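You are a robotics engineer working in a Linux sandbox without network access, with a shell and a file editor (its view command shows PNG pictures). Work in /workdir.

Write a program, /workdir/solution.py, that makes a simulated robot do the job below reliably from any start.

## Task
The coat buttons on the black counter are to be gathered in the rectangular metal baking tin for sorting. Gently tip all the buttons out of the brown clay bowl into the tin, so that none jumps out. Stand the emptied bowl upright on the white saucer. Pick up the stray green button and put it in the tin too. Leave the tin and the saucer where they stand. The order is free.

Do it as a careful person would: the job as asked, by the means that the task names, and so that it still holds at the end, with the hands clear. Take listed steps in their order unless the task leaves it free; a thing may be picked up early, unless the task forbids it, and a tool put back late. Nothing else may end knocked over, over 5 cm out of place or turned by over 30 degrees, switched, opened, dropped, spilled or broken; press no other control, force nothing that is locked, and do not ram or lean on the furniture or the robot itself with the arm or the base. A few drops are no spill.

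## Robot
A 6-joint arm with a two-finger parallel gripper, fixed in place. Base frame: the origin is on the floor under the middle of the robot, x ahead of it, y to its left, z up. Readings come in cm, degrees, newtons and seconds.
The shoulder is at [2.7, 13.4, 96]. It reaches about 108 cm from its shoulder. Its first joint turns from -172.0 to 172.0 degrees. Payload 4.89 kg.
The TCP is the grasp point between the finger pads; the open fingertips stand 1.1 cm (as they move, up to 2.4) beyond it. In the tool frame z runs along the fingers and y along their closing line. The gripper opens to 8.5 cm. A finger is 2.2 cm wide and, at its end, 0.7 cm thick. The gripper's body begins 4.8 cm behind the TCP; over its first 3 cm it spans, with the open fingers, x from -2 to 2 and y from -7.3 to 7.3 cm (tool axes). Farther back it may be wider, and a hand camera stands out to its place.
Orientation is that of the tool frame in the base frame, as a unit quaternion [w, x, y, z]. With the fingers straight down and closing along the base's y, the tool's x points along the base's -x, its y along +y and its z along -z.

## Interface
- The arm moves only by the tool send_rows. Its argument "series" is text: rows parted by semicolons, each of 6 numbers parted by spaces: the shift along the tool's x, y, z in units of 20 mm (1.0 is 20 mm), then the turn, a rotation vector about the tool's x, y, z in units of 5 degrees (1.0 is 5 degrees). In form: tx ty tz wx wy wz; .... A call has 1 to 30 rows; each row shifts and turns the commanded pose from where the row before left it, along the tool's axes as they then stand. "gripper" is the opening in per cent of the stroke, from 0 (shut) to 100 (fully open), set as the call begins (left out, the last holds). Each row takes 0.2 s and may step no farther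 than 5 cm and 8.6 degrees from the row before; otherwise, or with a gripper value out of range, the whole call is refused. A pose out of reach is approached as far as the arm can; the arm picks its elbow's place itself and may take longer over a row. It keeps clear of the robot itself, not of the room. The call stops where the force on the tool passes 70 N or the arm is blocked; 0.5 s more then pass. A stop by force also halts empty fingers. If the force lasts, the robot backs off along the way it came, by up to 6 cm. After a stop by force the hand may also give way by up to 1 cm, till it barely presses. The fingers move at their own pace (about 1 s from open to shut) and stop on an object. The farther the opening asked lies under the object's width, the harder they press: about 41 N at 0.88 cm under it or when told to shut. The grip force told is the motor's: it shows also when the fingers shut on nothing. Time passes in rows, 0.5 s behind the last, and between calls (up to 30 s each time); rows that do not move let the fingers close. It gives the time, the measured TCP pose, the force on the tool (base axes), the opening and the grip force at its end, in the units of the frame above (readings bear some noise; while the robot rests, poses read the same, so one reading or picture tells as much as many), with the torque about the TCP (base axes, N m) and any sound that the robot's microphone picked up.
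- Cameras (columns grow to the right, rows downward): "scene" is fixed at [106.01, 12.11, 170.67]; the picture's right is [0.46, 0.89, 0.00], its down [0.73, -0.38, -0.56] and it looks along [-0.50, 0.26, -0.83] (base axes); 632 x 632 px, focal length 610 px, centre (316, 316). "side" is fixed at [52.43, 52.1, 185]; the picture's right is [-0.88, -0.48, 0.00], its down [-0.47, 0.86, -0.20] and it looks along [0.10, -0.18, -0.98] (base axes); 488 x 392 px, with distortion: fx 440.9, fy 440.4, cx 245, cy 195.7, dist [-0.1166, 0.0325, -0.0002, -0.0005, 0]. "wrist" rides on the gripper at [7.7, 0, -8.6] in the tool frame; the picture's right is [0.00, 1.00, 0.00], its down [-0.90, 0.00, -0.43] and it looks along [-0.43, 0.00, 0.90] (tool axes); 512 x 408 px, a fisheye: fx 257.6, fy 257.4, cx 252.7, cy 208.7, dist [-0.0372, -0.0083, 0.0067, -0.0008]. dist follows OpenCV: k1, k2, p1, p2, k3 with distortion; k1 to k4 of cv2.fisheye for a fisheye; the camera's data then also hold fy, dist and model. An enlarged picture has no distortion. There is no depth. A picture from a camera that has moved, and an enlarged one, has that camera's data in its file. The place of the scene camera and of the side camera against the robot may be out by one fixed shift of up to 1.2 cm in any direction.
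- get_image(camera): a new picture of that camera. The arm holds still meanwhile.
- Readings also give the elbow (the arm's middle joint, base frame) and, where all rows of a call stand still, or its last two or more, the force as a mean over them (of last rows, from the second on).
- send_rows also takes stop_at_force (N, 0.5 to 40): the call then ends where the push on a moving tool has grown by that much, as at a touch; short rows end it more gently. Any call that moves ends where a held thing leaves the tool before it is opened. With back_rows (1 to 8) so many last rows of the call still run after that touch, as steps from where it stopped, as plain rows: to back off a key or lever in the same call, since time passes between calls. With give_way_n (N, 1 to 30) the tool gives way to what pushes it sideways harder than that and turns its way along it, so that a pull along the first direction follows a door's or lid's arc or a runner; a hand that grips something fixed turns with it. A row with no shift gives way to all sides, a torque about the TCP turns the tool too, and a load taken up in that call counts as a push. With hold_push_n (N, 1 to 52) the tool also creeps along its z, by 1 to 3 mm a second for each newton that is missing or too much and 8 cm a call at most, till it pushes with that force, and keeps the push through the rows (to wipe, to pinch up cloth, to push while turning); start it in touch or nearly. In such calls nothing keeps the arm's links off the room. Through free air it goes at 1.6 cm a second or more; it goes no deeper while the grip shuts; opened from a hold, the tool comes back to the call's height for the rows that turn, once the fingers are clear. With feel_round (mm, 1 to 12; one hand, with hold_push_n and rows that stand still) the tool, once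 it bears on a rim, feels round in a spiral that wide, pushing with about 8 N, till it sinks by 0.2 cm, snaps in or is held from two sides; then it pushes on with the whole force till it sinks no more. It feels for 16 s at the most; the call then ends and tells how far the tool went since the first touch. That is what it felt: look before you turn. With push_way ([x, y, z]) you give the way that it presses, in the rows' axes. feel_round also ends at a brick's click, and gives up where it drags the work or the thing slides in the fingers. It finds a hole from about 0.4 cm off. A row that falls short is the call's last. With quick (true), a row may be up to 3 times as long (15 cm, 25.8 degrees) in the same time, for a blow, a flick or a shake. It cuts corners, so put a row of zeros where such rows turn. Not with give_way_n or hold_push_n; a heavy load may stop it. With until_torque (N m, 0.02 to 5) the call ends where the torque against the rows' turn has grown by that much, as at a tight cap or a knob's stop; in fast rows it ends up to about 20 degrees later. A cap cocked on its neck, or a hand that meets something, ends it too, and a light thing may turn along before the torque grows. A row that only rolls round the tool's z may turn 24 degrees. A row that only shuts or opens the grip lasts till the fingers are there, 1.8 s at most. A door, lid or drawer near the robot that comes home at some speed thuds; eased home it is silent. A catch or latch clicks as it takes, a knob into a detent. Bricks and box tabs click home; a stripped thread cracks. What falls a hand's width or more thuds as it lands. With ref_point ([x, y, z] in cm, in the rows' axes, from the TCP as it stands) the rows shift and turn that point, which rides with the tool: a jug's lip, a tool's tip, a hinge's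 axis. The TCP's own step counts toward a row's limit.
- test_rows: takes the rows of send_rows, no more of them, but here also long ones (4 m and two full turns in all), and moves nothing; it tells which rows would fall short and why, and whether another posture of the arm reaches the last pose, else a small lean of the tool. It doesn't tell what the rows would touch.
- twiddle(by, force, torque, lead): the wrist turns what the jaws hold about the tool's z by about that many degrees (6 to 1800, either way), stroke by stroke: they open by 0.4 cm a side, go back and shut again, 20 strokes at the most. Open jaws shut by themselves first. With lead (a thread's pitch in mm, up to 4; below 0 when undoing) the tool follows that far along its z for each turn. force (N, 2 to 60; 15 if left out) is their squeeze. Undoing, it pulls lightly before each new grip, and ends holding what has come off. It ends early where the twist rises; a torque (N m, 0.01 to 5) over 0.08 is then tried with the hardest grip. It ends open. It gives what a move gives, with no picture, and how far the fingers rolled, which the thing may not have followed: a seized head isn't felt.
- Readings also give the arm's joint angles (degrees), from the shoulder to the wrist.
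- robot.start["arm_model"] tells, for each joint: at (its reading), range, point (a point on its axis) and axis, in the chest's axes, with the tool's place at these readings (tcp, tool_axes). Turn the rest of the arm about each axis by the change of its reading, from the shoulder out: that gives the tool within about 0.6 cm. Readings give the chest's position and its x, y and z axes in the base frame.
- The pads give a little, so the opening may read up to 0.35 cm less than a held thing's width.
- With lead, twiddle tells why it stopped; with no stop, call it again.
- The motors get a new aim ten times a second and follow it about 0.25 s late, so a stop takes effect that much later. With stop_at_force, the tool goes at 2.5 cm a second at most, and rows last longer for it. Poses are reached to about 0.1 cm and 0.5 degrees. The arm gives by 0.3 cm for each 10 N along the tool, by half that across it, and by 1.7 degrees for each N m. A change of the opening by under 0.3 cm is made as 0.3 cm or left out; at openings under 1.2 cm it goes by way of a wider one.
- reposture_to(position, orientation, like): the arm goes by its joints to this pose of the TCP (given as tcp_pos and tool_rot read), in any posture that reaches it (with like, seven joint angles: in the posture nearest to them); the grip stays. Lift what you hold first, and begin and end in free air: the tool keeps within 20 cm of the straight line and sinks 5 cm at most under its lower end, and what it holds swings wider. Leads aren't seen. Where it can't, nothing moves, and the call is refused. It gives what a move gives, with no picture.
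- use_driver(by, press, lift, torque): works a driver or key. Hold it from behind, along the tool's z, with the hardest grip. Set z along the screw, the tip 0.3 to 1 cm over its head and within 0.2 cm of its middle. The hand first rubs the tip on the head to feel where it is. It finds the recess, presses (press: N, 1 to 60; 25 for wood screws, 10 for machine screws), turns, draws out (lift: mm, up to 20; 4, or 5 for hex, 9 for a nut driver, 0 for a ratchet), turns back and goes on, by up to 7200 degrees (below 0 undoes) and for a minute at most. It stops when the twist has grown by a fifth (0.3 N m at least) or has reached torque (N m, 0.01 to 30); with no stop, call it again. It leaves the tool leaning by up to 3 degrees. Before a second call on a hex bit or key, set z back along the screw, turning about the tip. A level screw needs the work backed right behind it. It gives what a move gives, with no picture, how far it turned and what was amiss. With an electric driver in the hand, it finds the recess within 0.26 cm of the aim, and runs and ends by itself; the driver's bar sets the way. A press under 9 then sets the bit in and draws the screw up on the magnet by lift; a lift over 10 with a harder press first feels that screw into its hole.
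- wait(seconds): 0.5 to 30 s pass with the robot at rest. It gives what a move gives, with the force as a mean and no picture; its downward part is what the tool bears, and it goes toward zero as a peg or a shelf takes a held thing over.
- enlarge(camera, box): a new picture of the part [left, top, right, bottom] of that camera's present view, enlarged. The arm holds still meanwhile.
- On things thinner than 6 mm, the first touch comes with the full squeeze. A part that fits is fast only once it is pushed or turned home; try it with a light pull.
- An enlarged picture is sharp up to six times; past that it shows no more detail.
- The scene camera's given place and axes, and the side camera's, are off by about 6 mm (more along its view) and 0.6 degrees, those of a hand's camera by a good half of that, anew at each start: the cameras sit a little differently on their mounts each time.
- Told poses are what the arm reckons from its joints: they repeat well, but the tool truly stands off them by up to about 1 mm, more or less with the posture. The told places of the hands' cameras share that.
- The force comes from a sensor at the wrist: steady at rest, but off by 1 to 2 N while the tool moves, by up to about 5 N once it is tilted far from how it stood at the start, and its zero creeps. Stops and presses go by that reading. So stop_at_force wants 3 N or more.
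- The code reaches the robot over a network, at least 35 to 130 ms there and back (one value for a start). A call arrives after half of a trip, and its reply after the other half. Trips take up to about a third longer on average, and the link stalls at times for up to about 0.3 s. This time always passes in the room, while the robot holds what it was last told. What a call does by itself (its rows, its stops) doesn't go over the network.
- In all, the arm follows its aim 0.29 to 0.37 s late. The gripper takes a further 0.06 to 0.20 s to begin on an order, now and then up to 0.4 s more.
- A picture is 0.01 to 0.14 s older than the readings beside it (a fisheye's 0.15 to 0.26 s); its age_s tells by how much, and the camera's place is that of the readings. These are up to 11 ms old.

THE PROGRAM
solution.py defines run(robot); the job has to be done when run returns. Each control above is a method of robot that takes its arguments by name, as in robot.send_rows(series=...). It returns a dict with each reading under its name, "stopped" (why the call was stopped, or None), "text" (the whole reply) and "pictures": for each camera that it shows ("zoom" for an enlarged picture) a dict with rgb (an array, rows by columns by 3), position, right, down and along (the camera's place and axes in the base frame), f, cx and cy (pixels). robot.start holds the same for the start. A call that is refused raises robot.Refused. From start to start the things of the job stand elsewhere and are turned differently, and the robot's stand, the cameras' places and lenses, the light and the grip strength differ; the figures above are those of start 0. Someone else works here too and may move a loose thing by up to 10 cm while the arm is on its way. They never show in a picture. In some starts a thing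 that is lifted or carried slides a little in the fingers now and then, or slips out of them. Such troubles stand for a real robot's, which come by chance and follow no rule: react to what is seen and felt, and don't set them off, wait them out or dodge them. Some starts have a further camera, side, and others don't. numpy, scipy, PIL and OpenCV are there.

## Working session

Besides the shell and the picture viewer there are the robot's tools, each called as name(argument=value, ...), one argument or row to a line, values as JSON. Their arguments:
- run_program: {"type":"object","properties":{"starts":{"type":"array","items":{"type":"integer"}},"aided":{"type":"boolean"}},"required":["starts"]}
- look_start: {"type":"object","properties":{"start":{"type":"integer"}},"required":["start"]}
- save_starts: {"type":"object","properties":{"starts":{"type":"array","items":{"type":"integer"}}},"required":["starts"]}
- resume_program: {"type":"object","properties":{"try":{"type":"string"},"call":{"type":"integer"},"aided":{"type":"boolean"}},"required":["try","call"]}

Start 0 reads:
time_s: 0.0
tcp_pos: [41.74, 22.45, 122.78]
tool_rot: [-0.001, 0.0, 1.0, -0.001]
wrist_force: [0.0, 0.0, 0.0]
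moment: [0.0, 0.0, 0.0]
gripper_width: 8.51
finger_force: 0.1
joint angles: [13.6, -10.9, 0.0, 87.2, 76.2, 90.1, 13.7]
elbow: [-2.0, -1.21, 137.71]
chest position: [-0.02, 0.02, 96.01]
chest axes: [[1.0, 0.0, 0.0], [0.0, 1.0, 0.0], [0.0, 0.0, 1.0]]
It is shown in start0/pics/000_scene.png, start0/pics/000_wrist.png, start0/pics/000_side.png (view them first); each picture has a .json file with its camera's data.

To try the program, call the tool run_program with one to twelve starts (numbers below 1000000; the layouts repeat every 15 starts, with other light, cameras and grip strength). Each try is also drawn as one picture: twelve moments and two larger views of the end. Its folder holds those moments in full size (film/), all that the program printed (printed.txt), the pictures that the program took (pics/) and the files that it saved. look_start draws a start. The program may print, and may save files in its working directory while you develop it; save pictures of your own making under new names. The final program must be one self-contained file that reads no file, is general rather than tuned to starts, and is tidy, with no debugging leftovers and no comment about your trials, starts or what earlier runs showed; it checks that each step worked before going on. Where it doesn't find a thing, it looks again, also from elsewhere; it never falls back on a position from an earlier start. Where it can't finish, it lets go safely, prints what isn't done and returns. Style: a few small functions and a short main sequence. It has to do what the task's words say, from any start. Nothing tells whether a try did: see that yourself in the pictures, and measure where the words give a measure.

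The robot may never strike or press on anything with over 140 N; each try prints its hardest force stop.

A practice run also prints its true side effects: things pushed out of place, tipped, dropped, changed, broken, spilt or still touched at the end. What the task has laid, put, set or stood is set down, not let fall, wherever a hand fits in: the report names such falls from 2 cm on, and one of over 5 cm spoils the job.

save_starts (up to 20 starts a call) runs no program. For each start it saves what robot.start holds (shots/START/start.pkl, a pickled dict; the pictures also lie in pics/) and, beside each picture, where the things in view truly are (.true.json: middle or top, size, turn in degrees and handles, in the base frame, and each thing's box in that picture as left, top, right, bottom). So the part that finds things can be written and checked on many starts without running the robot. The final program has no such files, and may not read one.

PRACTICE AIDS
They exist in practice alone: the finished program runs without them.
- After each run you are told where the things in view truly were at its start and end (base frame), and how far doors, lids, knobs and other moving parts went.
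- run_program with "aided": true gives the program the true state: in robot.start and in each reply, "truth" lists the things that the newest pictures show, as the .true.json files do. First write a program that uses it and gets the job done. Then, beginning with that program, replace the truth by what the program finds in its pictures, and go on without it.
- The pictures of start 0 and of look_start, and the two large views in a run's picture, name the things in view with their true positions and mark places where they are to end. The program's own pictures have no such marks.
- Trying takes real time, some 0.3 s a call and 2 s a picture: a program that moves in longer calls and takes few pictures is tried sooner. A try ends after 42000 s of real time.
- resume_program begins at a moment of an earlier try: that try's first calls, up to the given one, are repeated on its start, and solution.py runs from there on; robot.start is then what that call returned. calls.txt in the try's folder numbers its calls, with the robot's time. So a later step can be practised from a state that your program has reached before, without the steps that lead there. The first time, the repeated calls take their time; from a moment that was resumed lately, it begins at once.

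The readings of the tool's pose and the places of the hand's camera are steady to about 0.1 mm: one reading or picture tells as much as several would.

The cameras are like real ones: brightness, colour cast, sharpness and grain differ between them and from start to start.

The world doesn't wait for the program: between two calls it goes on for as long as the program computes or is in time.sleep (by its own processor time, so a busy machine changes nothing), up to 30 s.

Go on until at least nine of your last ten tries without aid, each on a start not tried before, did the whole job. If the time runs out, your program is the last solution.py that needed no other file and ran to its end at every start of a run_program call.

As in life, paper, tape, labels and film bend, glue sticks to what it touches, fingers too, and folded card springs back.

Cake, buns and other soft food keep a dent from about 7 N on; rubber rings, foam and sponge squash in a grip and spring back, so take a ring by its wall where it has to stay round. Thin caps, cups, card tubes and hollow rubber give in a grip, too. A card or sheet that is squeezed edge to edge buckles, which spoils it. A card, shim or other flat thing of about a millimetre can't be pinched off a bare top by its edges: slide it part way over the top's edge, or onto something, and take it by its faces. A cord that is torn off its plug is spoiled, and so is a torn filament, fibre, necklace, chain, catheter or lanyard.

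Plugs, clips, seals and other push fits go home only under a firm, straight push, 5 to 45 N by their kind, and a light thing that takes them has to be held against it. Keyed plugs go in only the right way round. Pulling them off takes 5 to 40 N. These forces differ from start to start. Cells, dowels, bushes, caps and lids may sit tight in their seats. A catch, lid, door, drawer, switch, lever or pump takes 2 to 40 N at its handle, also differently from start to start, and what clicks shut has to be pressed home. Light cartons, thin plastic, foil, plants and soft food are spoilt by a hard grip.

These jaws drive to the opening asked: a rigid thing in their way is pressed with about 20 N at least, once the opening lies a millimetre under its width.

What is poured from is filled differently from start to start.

```bash
cd /workdir; ls -laR . | head -50; cat start0/pics/*.json; nproc; free -g; python3 -c "import cv2, scipy, numpy, sys; print(cv2.__version__, scipy.__version__, numpy.__version__, sys.version)"
```

```text
.:
total 16
drwxr-xr-x  4 agent agent 4096 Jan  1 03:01 .
drwxr-xr-x 22 root  root  4096 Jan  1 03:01 ..
drwxr-xr-x  2 agent agent 4096 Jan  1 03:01 pics
drwxr-xr-x  3 agent agent 4096 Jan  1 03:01 start0

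./pics:
total 8
drwxr-xr-x 2 agent agent 4096 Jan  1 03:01 .
drwxr-xr-x 4 agent agent 4096 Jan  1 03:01 ..

./start0:
total 12
drwxr-xr-x 3 agent agent 4096 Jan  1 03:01 .
drwxr-xr-x 4 agent agent 4096 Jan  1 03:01 ..
drwxr-xr-x 2 agent agent 4096 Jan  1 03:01 pics

./start0/pics:
total 1256
drwxr-xr-x 2 agent agent   4096 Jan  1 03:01 .
drwxr-xr-x 3 agent agent   4096 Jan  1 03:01 ..
-rw-r--r-- 1 agent agent    195 Jan  1  1970 000_scene.json
-rw-r--r-- 1 agent agent 695262 Jan  1  1970 000_scene.png
-rw-r--r-- 1 agent agent    274 Jan  1  1970 000_side.json
-rw-r--r-- 1 agent agent 284359 Jan  1  1970 000_side.png
-rw-r--r-- 1 agent agent    271 Jan  1  1970 000_wrist.json
-rw-r--r-- 1 agent agent 280744 Jan  1  1970 000_wrist.png
{"position": [106.01, 12.11, 170.67], "right": [0.4579, 0.889, 0.0], "down": [0.7349, -0.3785, -0.5627], "along": [-0.5003, 0.2577, -0.8266], "f": 609.6, "cx": 316.0, "cy": 316.0, "age_s": 0.051}{"position": [52.43, 52.1, 185.0], "right": [-0.8769, -0.4807, 0.0], "down": [-0.4706, 0.8586, -0.203], "along": [0.0976, -0.1781, -0.9792], "f": 440.9, "cx": 245.0, "cy": 195.7, "fy": 440.4, "dist": [-0.1166, 0.0325, -0.0002, -0.0005, 0], "model": "radial", "age_s": 0.023}{"position": [34.01, 22.49, 131.36], "right": [0.0001, 1.0, -0.0011], "down": [0.9024, 0.0004, 0.4309], "along": [0.4309, -0.001, -0.9024], "f": 257.6, "cx": 252.7, "cy": 208.7, "fy": 257.4, "dist": [-0.0372, -0.0083, 0.0067, -0.0008], "model": "fisheye", "age_s": 0.229}2
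               total        used        free      shared  buff/cache   available
Mem:               3           0           3           0           0           3
Swap:              0           0           0
4.12.0 1.16.1 2.3.5 3.13.15 (main, Aug  5 2026, 12:25:43) [GCC 15.3.0]
```

View /workdir/start0/pics/000_scene.png

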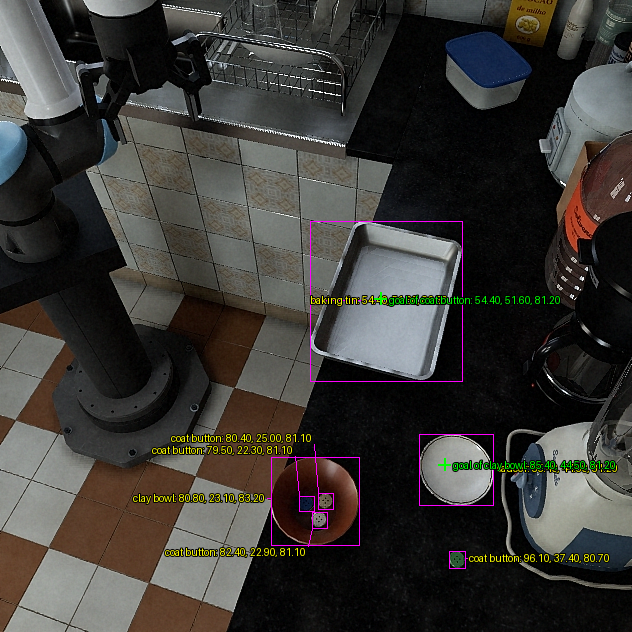

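View /workdir/start0/pics/000_wrist.png

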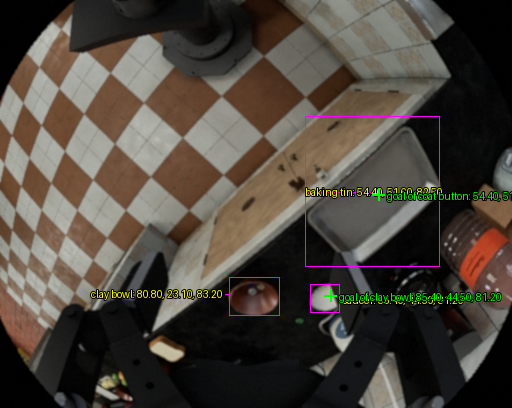

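View /workdir/start0/pics/000_side.png

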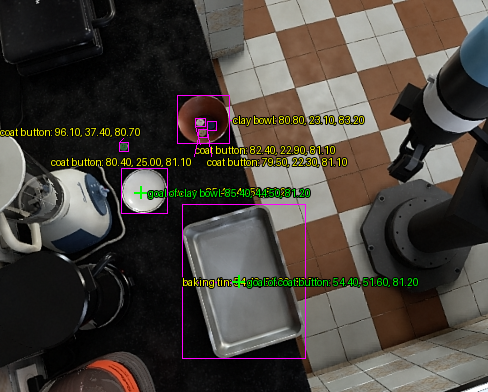

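save_starts(
  starts=[0,1,2,3,4,5,6,7,8,9,10,11,12,13,14,15,16,17,18,19],
)

```text
shots/0: start.pkl, pics/000_scene.true.json, pics/000_wrist.true.json, pics/000_side.true.json
shots/1: start.pkl, pics/000_scene.true.json, pics/000_wrist.true.json, pics/000_side.true.json
shots/2: start.pkl, pics/000_scene.true.json, pics/000_wrist.true.json, pics/000_side.true.json
shots/3: start.pkl, pics/000_scene.true.json, pics/000_wrist.true.json, pics/000_side.true.json
shots/4: start.pkl, pics/000_scene.true.json, pics/000_wrist.true.json, pics/000_side.true.json
shots/5: start.pkl, pics/000_scene.true.json, pics/000_wrist.true.json, pics/000_side.true.json
shots/6: start.pkl, pics/000_scene.true.json, pics/000_wrist.true.json, pics/000_side.true.json
shots/7: start.pkl, pics/000_scene.true.json, pics/000_wrist.true.json, pics/000_side.true.json
shots/8: start.pkl, pics/000_scene.true.json, pics/000_wrist.true.json, pics/000_side.true.json
shots/9: start.pkl, pics/000_scene.true.json, pics/000_wrist.true.json, pics/000_side.true.json
shots/10: start.pkl, pics/000_scene.true.json, pics/000_wrist.true.json, pics/000_side.true.json
shots/11: start.pkl, pics/000_scene.true.json, pics/000_wrist.true.json, pics/000_side.true.json
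shots/12: start.pkl, pics/000_scene.true.json, pics/000_wrist.true.json, pics/000_side.true.json
shots/13: start.pkl, pics/000_scene.true.json, pics/000_wrist.true.json, pics/000_side.true.json
shots/14: start.pkl, pics/000_scene.true.json, pics/000_wrist.true.json, pics/000_side.true.json
shots/15: start.pkl, pics/000_scene.true.json, pics/000_wrist.true.json, pics/000_side.true.json
shots/16: start.pkl, pics/000_scene.true.json, pics/000_wrist.true.json, pics/000_side.true.json
shots/17: start.pkl, pics/000_scene.true.json, pics/000_wrist.true.json, pics/000_side.true.json
shots/18: start.pkl, pics/000_scene.true.json, pics/000_wrist.true.json, pics/000_side.true.json
shots/19: start.pkl, pics/000_scene.true.json, pics/000_wrist.true.json, pics/000_side.true.json
```

```bash
cd /workdir; ls shots/0 shots/0/pics; cat shots/0/pics/000_scene.true.json; python3 -c "
import pickle
d=pickle.load(open('shots/0/start.pkl','rb'))
for k,v in d.items():
    if k=='pictures':
        for c,p in v.items(): print(c,{a:(b if a!='rgb' else b.shape) for a,b in p.items()})
    else: print(k,repr(v))
"
```

```text
shots/0:
pics
start.pkl

shots/0/pics:
000_scene.json
000_scene.png
000_scene.true.json
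000_side.json
000_side.png
000_side.true.json
000_wrist.json
000_wrist.png
000_wrist.true.json
{"time_s": 0.0, "things": [{"name": "clay bowl", "centre": [80.8, 23.1, 83.2], "size": [12.4, 11.8, 5.4], "yaw": -169.0, "tilt": 0, "foot_top_z": [80.5, 85.9], "box": [271, 457, 359, 545]}, {"name": "baking tin", "centre": [54.4, 51.6, 82.5], "size": [30.0, 20.0, 4.0], "yaw": -45.0, "tilt": 0, "foot_top_z": [80.5, 84.5], "box": [310, 221, 462, 381]}, {"name": "coat button", "centre": [82.4, 22.9, 81.1], "size": [2.2, 2.2, 0.4], "yaw": -168.0, "tilt": 0, "foot_top_z": [80.9, 81.3], "box": [312, 512, 327, 528]}, {"name": "coat button", "centre": [79.5, 22.3, 81.1], "size": [2.2, 2.2, 0.4], "yaw": -168.0, "tilt": 0, "foot_top_z": [80.9, 81.3], "box": [299, 496, 314, 511]}, {"name": "coat button", "centre": [80.4, 25.0, 81.1], "size": [2.2, 2.2, 0.4], "yaw": -168.0, "tilt": 0, "foot_top_z": [80.9, 81.3], "box": [318, 493, 333, 509]}, {"name": "saucer", "centre": [85.4, 44.5, 81.2], "size": [11.0, 10.5, 1.4], "yaw": -132.0, "tilt": 0, "foot_top_z": [80.5, 81.9], "box": [419, 434, 493, 505]}, {"name": "coat button", "centre": [96.1, 37.4, 80.7], "size": [2.2, 2.2, 0.4], "yaw": -74.0, "tilt": 0, "foot_top_z": [80.5, 80.9], "box": [449, 551, 465, 568]}]}stopped None
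text 'time_s: 0.0\ntcp_pos: [41.74, 22.45, 122.78]\ntool_rot: [-0.001, 0.0, 1.0, -0.001]\nwrist_force: [0.0, 0.0, 0.0]\nmoment: [0.0, 0.0, 0.0]\ngripper_width: 8.51\nfinger_force: 0.1\njoint angles: [13.6, -10.9, 0.0, 87.2, 76.2, 90.1, 13.7]\nelbow: [-2.0, -1.21, 137.71]\nchest position: [-0.02, 0.02, 96.01]\nchest axes: [[1.0, 0.0, 0.0], [0.0, 1.0, 0.0], [0.0, 0.0, 1.0]]'
time_s 0.0
tcp_pos [41.74, 22.45, 122.78]
tool_rot [-0.001, 0.0, 1.0, -0.001]
wrist_force [0.0, 0.0, 0.0]
moment [0.0, 0.0, 0.0]
gripper_width 8.51
finger_force 0.1
joint angles [13.6, -10.9, 0.0, 87.2, 76.2, 90.1, 13.7]
elbow [-2.0, -1.21, 137.71]
chest position [-0.02, 0.02, 96.01]
chest axes [[1.0, 0.0, 0.0], [0.0, 1.0, 0.0], [0.0, 0.0, 1.0]]
scene {'position': array([106.01,  12.11, 170.67]), 'right': array([0.4579, 0.889 , 0.    ]), 'down': array([ 0.7349, -0.3785, -0.5627]), 'along': array([-0.5003,  0.2577, -0.8266]), 'f': 609.6, 'cx': 316.0, 'cy': 316.0, 'age_s': 0.051, 'rgb': (632, 632, 3)}
wrist {'position': array([ 34.01,  22.49, 131.36]), 'right': array([ 1.0e-04,  1.0e+00, -1.1e-03]), 'down': array([9.024e-01, 4.000e-04, 4.309e-01]), 'along': array([ 0.4309, -0.001 , -0.9024]), 'f': 257.6, 'cx': 252.7, 'cy': 208.7, 'fy': 257.4, 'dist': array([-0.0372, -0.0083,  0.0067, -0.0008]), 'model': 'fisheye', 'age_s': 0.229, 'rgb': (408, 512, 3)}
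side {'position': array([ 52.43,  52.1 , 185.  ]), 'right': array([-0.8769, -0.4807,  0.    ]), 'down': array([-0.4706,  0.8586, -0.203 ]), 'along': array([ 0.0976, -0.1781, -0.9792]), 'f': 440.9, 'cx': 245.0, 'cy': 195.7, 'fy': 440.4, 'dist': array([-0.1166,  0.0325, -0.0002, -0.0005,  0.    ]), 'model': 'radial', 'age_s': 0.023, 'rgb': (392, 488, 3)}
arm_model {'at': [13.64, -10.89, 0.0, 87.2, 76.24, 90.05, 13.67], 'range': [[-170.0, 170.0], [-95.0, 112.0], [0.0, 0.0], [2.0, 164.0], [-66.0, 273.0], [-170.0, 170.0], [-175.0, 175.0]], 'point': [[6.0, 0.0, 0.0], [2.74, 13.41, 0.0], [2.74, 13.41, 0.0], [-1.97, -1.21, 41.73], [35.04, 7.77, 51.01], [32.05, 20.11, 51.01], [41.75, 22.46, 41.0]], 'axis': [[0.0, 0.0, 1.0], [-0.2359, 0.9718, 0.0], [0.0, 0.0, 0.0], [-0.2359, 0.9718, 0.0], [0.2359, -0.9718, 0.0], [-0.9718, -0.2359, 0.0012], [-0.001, -0.0012, -1.0]], 'slides': [False, False, False, False, False, False, False], 'tcp': [41.74, 22.44, 26.8], 'tool_axes': [[-1.0, 0.0005, 0.001], [0.0005, 1.0, -0.0012], [-0.001, -0.0012, -1.0]]}
```

```bash
cd /workdir; cat > summ.py <<'E'
import pickle,json,sys,glob,numpy as np
from PIL import Image
for s in range(20):
    d=pickle.load(open(f'shots/{s}/start.pkl','rb'))
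    print('==',s,d['tcp_pos'],d['tool_rot'],d['joint angles'],d['chest position'],list(d['pictures']),d['pictures']['scene']['position'],d['pictures']['scene']['rgb'].shape,d['pictures']['scene']['f'],d['pictures']['wrist']['rgb'].shape,d['pictures']['wrist']['f'])
    t=json.load(open(f'shots/{s}/pics/000_scene.true.json'))['things']
    nb=0
    for x in t:
        if x['name']=='coat button' and x['foot_top_z'][0]>t[0]['foot_top_z'][0]+0.15: nb+=1;continue
        print('   ',x['name'],x['centre'],x['size'],x['yaw'],x['foot_top_z'])
    print('    in bowl',nb)
E
python3 summ.py
python3 - <<'E'
import pickle,cv2,numpy as np
for name,rng in (('a',range(0,9)),('b',range(9,18))):
    ims=[cv2.resize(pickle.load(open(f'/workdir/shots/{s}/start.pkl','rb'))['pictures']['scene']['rgb'],(600,600),interpolation=cv2.INTER_AREA) for s in rng]
    m=np.vstack([np.hstack(ims[i:i+3]) for i in (0,3,6)])
    cv2.imwrite(f'/tmp/m{name}.png',m[...,::-1])
E
```

```text
== 0 [41.74, 22.45, 122.78] [-0.001, 0.0, 1.0, -0.001] [13.6, -10.9, 0.0, 87.2, 76.2, 90.1, 13.7] [-0.02, 0.02, 96.01] ['scene', 'wrist', 'side'] [106.01  12.11 170.67] (632, 632, 3) 609.6 (408, 512, 3) 257.6
    clay bowl [80.8, 23.1, 83.2] [12.4, 11.8, 5.4] -169.0 [80.5, 85.9]
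    baking tin [54.4, 51.6, 82.5] [30.0, 20.0, 4.0] -45.0 [80.5, 84.5]
    saucer [85.4, 44.5, 81.2] [11.0, 10.5, 1.4] -132.0 [80.5, 81.9]
    coat button [96.1, 37.4, 80.7] [2.2, 2.2, 0.4] -74.0 [80.5, 80.9]
    in bowl 3
== 1 [12.49, 52.44, 113.43] [0.0, 0.0, 1.0, 0.0] [68.3, 2.6, 0.0, 88.6, 91.2, 90.0, 68.2] [0.01, -0.03, 96.0] ['scene', 'wrist', 'side'] [101.81  12.67 176.33] (632, 632, 3) 543.6 (408, 512, 3) 257.6
    clay bowl [70.4, 37.6, 83.2] [12.4, 11.8, 5.4] 104.0 [80.5, 85.9]
    baking tin [42.8, 59.2, 82.5] [30.0, 20.0, 4.0] -59.0 [80.5, 84.5]
    saucer [89.0, 32.9, 81.2] [11.0, 10.5, 1.4] 152.0 [80.5, 81.9]
    coat button [77.3, 23.0, 80.7] [2.2, 2.2, 0.4] 93.0 [80.5, 80.9]
    white side plate [-19.1, 61.6, 90.6] [17.0, 16.2, 1.9] -46.0 [83.4, 97.8]
    in bowl 3
== 2 [15.46, 44.83, 122.61] [0.0, 0.0, 1.0, 0.0] [61.1, -6.0, 0.0, 83.4, 77.4, 90.0, 61.0] [-0.01, -0.0, 96.0] ['scene', 'wrist', 'side'] [ 99.62  -5.22 165.7 ] (632, 632, 3) 532.5 (408, 512, 3) 257.6
    clay bowl [77.0, 13.4, 83.2] [12.4, 11.8, 5.4] -148.0 [80.5, 85.9]
    baking tin [34.6, 65.9, 82.5] [30.0, 20.0, 4.0] 51.0 [80.5, 84.5]
    saucer [53.9, 44.5, 81.2] [11.0, 10.5, 1.4] -120.0 [80.5, 81.9]
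    coat button [64.1, 33.1, 80.7] [2.2, 2.2, 0.4] 150.0 [80.5, 80.9]
    in bowl 3
== 3 [52.19, 17.94, 115.47] [0.001, -0.001, 1.0, -0.001] [5.6, -2.0, 0.0, 90.3, 88.4, 90.1, 5.5] [0.01, 0.01, 96.0] ['scene', 'wrist', 'side'] [105.21 -16.73 155.32] (632, 632, 3) 634.8 (408, 512, 3) 257.6
    clay bowl [76.4, 16.9, 83.2] [12.4, 11.8, 5.4] -157.0 [80.5, 85.9]
    baking tin [41.8, 51.8, 82.5] [30.0, 20.0, 4.0] 139.0 [80.5, 84.5]
    saucer [65.5, 32.5, 81.2] [11.0, 10.5, 1.4] 136.0 [80.5, 81.9]
    coat button [93.0, 26.5, 80.7] [2.2, 2.2, 0.4] -89.0 [80.5, 80.9]
    in bowl 3
== 4 [30.49, 34.71, 115.0] [0.0, 0.001, 1.0, 0.0] [36.4, -12.1, 0.0, 99.6, 87.6, 90.0, 36.5] [-0.01, -0.01, 96.02] ['scene', 'wrist', 'side'] [123.04  16.39 144.7 ] (632, 632, 3) 596.8 (408, 512, 3) 257.6
    clay bowl [70.9, 26.5, 83.2] [12.4, 11.8, 5.4] -17.0 [80.5, 85.9]
    baking tin [39.6, 65.5, 82.5] [30.0, 20.0, 4.0] 150.0 [80.5, 84.5]
    saucer [72.8, 50.5, 81.2] [11.0, 10.5, 1.4] 133.0 [80.5, 81.9]
    coat button [84.6, 27.9, 80.7] [2.2, 2.2, 0.4] -51.0 [80.5, 80.9]
    in bowl 3
== 5 [57.87, -8.78, 116.62] [0.0, -0.001, 1.0, 0.0] [-24.4, 2.4, 0.0, 84.2, 86.6, 90.0, -24.4] [0.01, 0.0, 96.03] ['scene', 'wrist', 'side'] [101.84   5.46 172.85] (632, 632, 3) 625.4 (408, 512, 3) 257.6
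    clay bowl [65.5, 33.0, 83.2] [12.4, 11.8, 5.4] 51.0 [80.5, 85.9]
    baking tin [43.8, 55.2, 82.5] [30.0, 20.0, 4.0] -45.0 [80.5, 84.5]
    saucer [72.0, 48.7, 81.2] [11.0, 10.5, 1.4] 157.0 [80.5, 81.9]
    coat button [78.2, 23.1, 80.7] [2.2, 2.2, 0.4] -149.0 [80.5, 80.9]
    in bowl 3
== 6 [36.96, 32.06, 114.74] [0.0, 0.0, 1.0, 0.0] [28.5, -9.0, 0.0, 97.6, 88.6, 90.0, 28.5] [-0.01, -0.02, 96.0] ['scene', 'wrist', 'side'] [ 72.64 -25.77 162.58] (632, 632, 3) 603.9 (408, 512, 3) 257.6
    clay bowl [74.6, 21.9, 83.2] [12.4, 11.8, 5.4] -130.0 [80.5, 85.9]
    baking tin [42.5, 60.9, 82.5] [30.0, 20.0, 4.0] 150.0 [80.5, 84.5]
    saucer [74.5, 47.6, 81.2] [11.0, 10.5, 1.4] 41.0 [80.5, 81.9]
    coat button [84.1, 10.8, 80.7] [2.2, 2.2, 0.4] 88.0 [80.5, 80.9]
    in bowl 3
== 7 [28.98, 52.21, 112.8] [0.0, 0.0, 1.0, 0.0] [52.7, 8.5, 0.0, 83.0, 91.5, 90.0, 52.7] [-0.01, 0.02, 95.99] ['scene', 'wrist', 'side'] [ 85.26 -14.19 152.3 ] (632, 632, 3) 732.1 (408, 512, 3) 257.6
    clay bowl [61.5, 46.2, 83.2] [12.4, 11.8, 5.4] 104.0 [80.5, 85.9]
    baking tin [40.0, 65.8, 82.5] [30.0, 20.0, 4.0] 128.0 [80.5, 84.5]
    saucer [81.5, 41.6, 81.2] [11.0, 10.5, 1.4] -51.0 [80.5, 81.9]
    coat button [74.6, 48.9, 80.7] [2.2, 2.2, 0.4] 103.0 [80.5, 80.9]
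    in bowl 3
== 8 [55.8, -4.54, 118.15] [-0.001, -0.002, 1.0, -0.001] [-20.7, -1.1, 0.0, 85.4, 84.3, 90.1, -20.8] [0.0, -0.01, 96.0] ['scene', 'wrist', 'side'] [114.24  -4.19 199.56] (632, 632, 3) 796.0 (408, 512, 3) 257.6
    clay bowl [64.7, 25.8, 83.2] [12.4, 11.8, 5.4] -4.0 [80.5, 85.9]
    baking tin [41.9, 53.7, 82.5] [30.0, 20.0, 4.0] 143.0 [80.5, 84.5]
    saucer [75.6, 39.0, 81.2] [11.0, 10.5, 1.4] 62.0 [80.5, 81.9]
    coat button [79.1, 11.2, 80.7] [2.2, 2.2, 0.4] -90.0 [80.5, 80.9]
    in bowl 3
== 9 [54.12, 5.86, 121.11] [0.0, 0.001, 1.0, 0.0] [-9.1, -2.7, 0.0, 82.6, 79.9, 90.0, -9.0] [0.0, 0.02, 96.0] ['scene', 'wrist', 'side'] [108.14  -6.4  162.3 ] (632, 632, 3) 611.5 (408, 512, 3) 257.6
    clay bowl [74.4, 15.7, 83.2] [12.4, 11.8, 5.4] -135.0 [80.5, 85.9]
    baking tin [51.5, 46.7, 82.5] [30.0, 20.0, 4.0] -43.0 [80.5, 84.5]
    saucer [88.1, 26.8, 81.2] [11.0, 10.5, 1.4] -131.0 [80.5, 81.9]
    coat button [68.1, 29.9, 80.7] [2.2, 2.2, 0.4] -26.0 [80.5, 80.9]
    in bowl 3
== 10 [49.91, 7.04, 123.01] [0.001, -0.001, 1.0, 0.0] [-8.5, -7.8, 0.0, 84.4, 76.7, 90.0, -8.5] [0.01, 0.01, 96.0] ['scene', 'wrist', 'side'] [ 83.12 -19.94 151.25] (632, 632, 3) 621.6 (408, 512, 3) 257.6
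    clay bowl [73.7, 22.1, 83.2] [12.4, 11.8, 5.4] 128.0 [80.5, 85.9]
    baking tin [42.4, 65.5, 82.5] [30.0, 20.0, 4.0] -43.0 [80.5, 84.5]
    saucer [70.1, 47.0, 81.2] [11.0, 10.5, 1.4] -111.0 [80.5, 81.9]
    coat button [65.3, 35.0, 80.7] [2.2, 2.2, 0.4] 111.0 [80.5, 80.9]
    in bowl 3
== 11 [7.68, 46.83, 123.05] [-0.001, -0.001, 1.0, 0.0] [71.3, -4.4, 0.0, 81.3, 76.9, 89.9, 71.2] [-0.01, 0.0, 96.0] ['scene', 'wrist', 'side'] [ 27.04  26.26 188.2 ] (632, 632, 3) 816.4 (408, 512, 3) 257.6
    clay bowl [63.4, 43.4, 83.2] [12.4, 11.8, 5.4] 45.0 [80.5, 85.9]
    baking tin [44.6, 57.9, 82.5] [30.0, 20.0, 4.0] 144.0 [80.5, 84.5]
    saucer [80.6, 40.9, 81.2] [11.0, 10.5, 1.4] -131.0 [80.5, 81.9]
    coat button [76.1, 25.2, 80.7] [2.2, 2.2, 0.4] 101.0 [80.5, 80.9]
    in bowl 3
== 12 [38.16, 38.77, 122.07] [0.0, 0.0, 1.0, 0.0] [34.9, 0.2, 0.0, 78.4, 78.6, 90.0, 34.8] [-0.02, -0.0, 96.0] ['scene', 'wrist', 'side'] [ 82.67 -23.11 144.18] (632, 632, 3) 726.8 (408, 512, 3) 257.6
    clay bowl [62.1, 32.6, 83.2] [12.4, 11.8, 5.4] 46.0 [80.5, 85.9]
    baking tin [47.4, 51.6, 82.5] [30.0, 20.0, 4.0] -45.0 [80.5, 84.5]
    saucer [77.7, 43.8, 81.2] [11.0, 10.5, 1.4] 149.0 [80.5, 81.9]
    coat button [77.0, 32.1, 80.7] [2.2, 2.2, 0.4] -8.0 [80.5, 80.9]
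    in bowl 3
== 13 [53.63, -17.01, 116.98] [0.0, -0.001, 1.0, 0.0] [-35.0, -0.4, 0.0, 86.5, 86.0, 90.0, -35.2] [-0.01, -0.01, 96.01] ['scene', 'wrist', 'side'] [104.69 -40.06 198.07] (632, 632, 3) 823.8 (408, 512, 3) 257.6
    clay bowl [82.4, 12.8, 83.2] [12.4, 11.8, 5.4] 127.0 [80.5, 85.9]
    baking tin [50.9, 48.1, 82.5] [30.0, 20.0, 4.0] -45.0 [80.5, 84.5]
    saucer [83.4, 38.2, 81.2] [11.0, 10.5, 1.4] 7.0 [80.5, 81.9]
    coat button [97.6, 28.9, 80.7] [2.2, 2.2, 0.4] -97.0 [80.5, 80.9]
    in bowl 3
== 14 [40.89, 36.21, 120.75] [0.0, 0.0, 1.0, 0.0] [30.6, -0.3, 0.0, 80.9, 80.6, 90.0, 30.6] [-0.0, -0.01, 96.01] ['scene', 'wrist', 'side'] [127.31  23.5  194.24] (632, 632, 3) 818.2 (408, 512, 3) 257.6
    clay bowl [65.4, 45.3, 83.2] [12.4, 11.8, 5.4] -168.0 [80.5, 85.9]
    baking tin [44.3, 63.2, 82.5] [30.0, 20.0, 4.0] -50.0 [80.5, 84.5]
    saucer [80.2, 37.5, 81.2] [11.0, 10.5, 1.4] -134.0 [80.5, 81.9]
    coat button [76.9, 24.4, 80.7] [2.2, 2.2, 0.4] -63.0 [80.5, 80.9]
    in bowl 3
== 15 [47.05, 5.79, 123.52] [0.0, 0.0, 1.0, -0.001] [-10.8, -11.7, 0.0, 86.8, 75.1, 90.1, -10.8] [0.01, 0.0, 96.0] ['scene', 'wrist', 'side'] [105.35  -6.48 164.32] (632, 632, 3) 601.3 (408, 512, 3) 257.6
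    clay bowl [80.8, 23.2, 83.2] [12.4, 11.8, 5.4] -168.0 [80.5, 85.9]
    baking tin [54.4, 51.6, 82.5] [30.0, 20.0, 4.0] -45.0 [80.5, 84.5]
    saucer [85.4, 44.6, 81.2] [11.0, 10.5, 1.4] -132.0 [80.5, 81.9]
    coat button [96.1, 37.4, 80.7] [2.2, 2.2, 0.4] -74.0 [80.5, 80.9]
    in bowl 3
== 16 [22.31, 51.39, 115.32] [-0.001, 0.002, 1.0, -0.001] [58.0, 4.2, 0.0, 84.1, 88.2, 89.9, 58.2] [-0.0, -0.0, 96.0] ['scene', 'wrist', 'side'] [127.4    9.58 149.43] (632, 632, 3) 576.0 (408, 512, 3) 257.6
    clay bowl [70.4, 37.6, 83.2] [12.4, 11.8, 5.4] 104.0 [80.5, 85.9]
    baking tin [42.8, 59.2, 82.5] [30.0, 20.0, 4.0] -59.0 [80.5, 84.5]
    saucer [89.0, 32.9, 81.2] [11.0, 10.5, 1.4] 152.0 [80.5, 81.9]
    coat button [77.3, 23.0, 80.7] [2.2, 2.2, 0.4] 93.0 [80.5, 80.9]
    in bowl 3
== 17 [11.37, 46.06, 122.02] [0.0, 0.0, 1.0, 0.0] [66.5, -5.5, 0.0, 83.8, 78.4, 90.0, 66.5] [0.0, 0.01, 96.01] ['scene', 'wrist', 'side'] [ 84.43 -32.3  148.68] (632, 632, 3) 619.3 (408, 512, 3) 257.6
    clay bowl [77.0, 13.4, 83.2] [12.4, 11.8, 5.4] -148.0 [80.5, 85.9]
    baking tin [34.6, 65.9, 82.5] [30.0, 20.0, 4.0] 51.0 [80.5, 84.5]
    saucer [53.9, 44.5, 81.2] [11.0, 10.5, 1.4] -120.0 [80.5, 81.9]
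    coat button [64.1, 33.1, 80.7] [2.2, 2.2, 0.4] 150.0 [80.5, 80.9]
    in bowl 3
== 18 [52.32, 1.49, 121.05] [0.0, -0.001, 1.0, 0.0] [-15.0, -5.7, 0.0, 85.5, 79.8, 90.0, -15.1] [-0.0, -0.01, 96.01] ['scene', 'wrist', 'side'] [ 83.28 -10.74 175.75] (632, 632, 3) 682.2 (408, 512, 3) 257.6
    clay bowl [76.4, 16.9, 83.2] [12.4, 11.8, 5.4] -157.0 [80.5, 85.9]
    baking tin [41.8, 51.8, 82.5] [30.0, 20.0, 4.0] 139.0 [80.5, 84.5]
    saucer [65.5, 32.5, 81.2] [11.0, 10.5, 1.4] 136.0 [80.5, 81.9]
    coat button [93.0, 26.6, 80.7] [2.2, 2.2, 0.4] -89.0 [80.5, 80.9]
    in bowl 3
== 19 [38.37, 35.02, 115.4] [0.0, 0.0, 1.0, 0.0] [30.9, -4.6, 0.0, 92.8, 88.2, 90.0, 30.9] [-0.01, 0.02, 96.0] ['scene', 'wrist', 'side'] [106.72   3.32 156.58] (632, 632, 3) 572.1 (408, 512, 3) 257.6
    clay bowl [70.9, 26.5, 83.2] [12.4, 11.8, 5.4] -17.0 [80.5, 85.9]
    baking tin [39.6, 65.5, 82.5] [30.0, 20.0, 4.0] 150.0 [80.5, 84.5]
    saucer [72.8, 50.5, 81.2] [11.0, 10.5, 1.4] 133.0 [80.5, 81.9]
    coat button [84.6, 27.9, 80.7] [2.2, 2.2, 0.4] -51.0 [80.5, 80.9]
    in bowl 3
```

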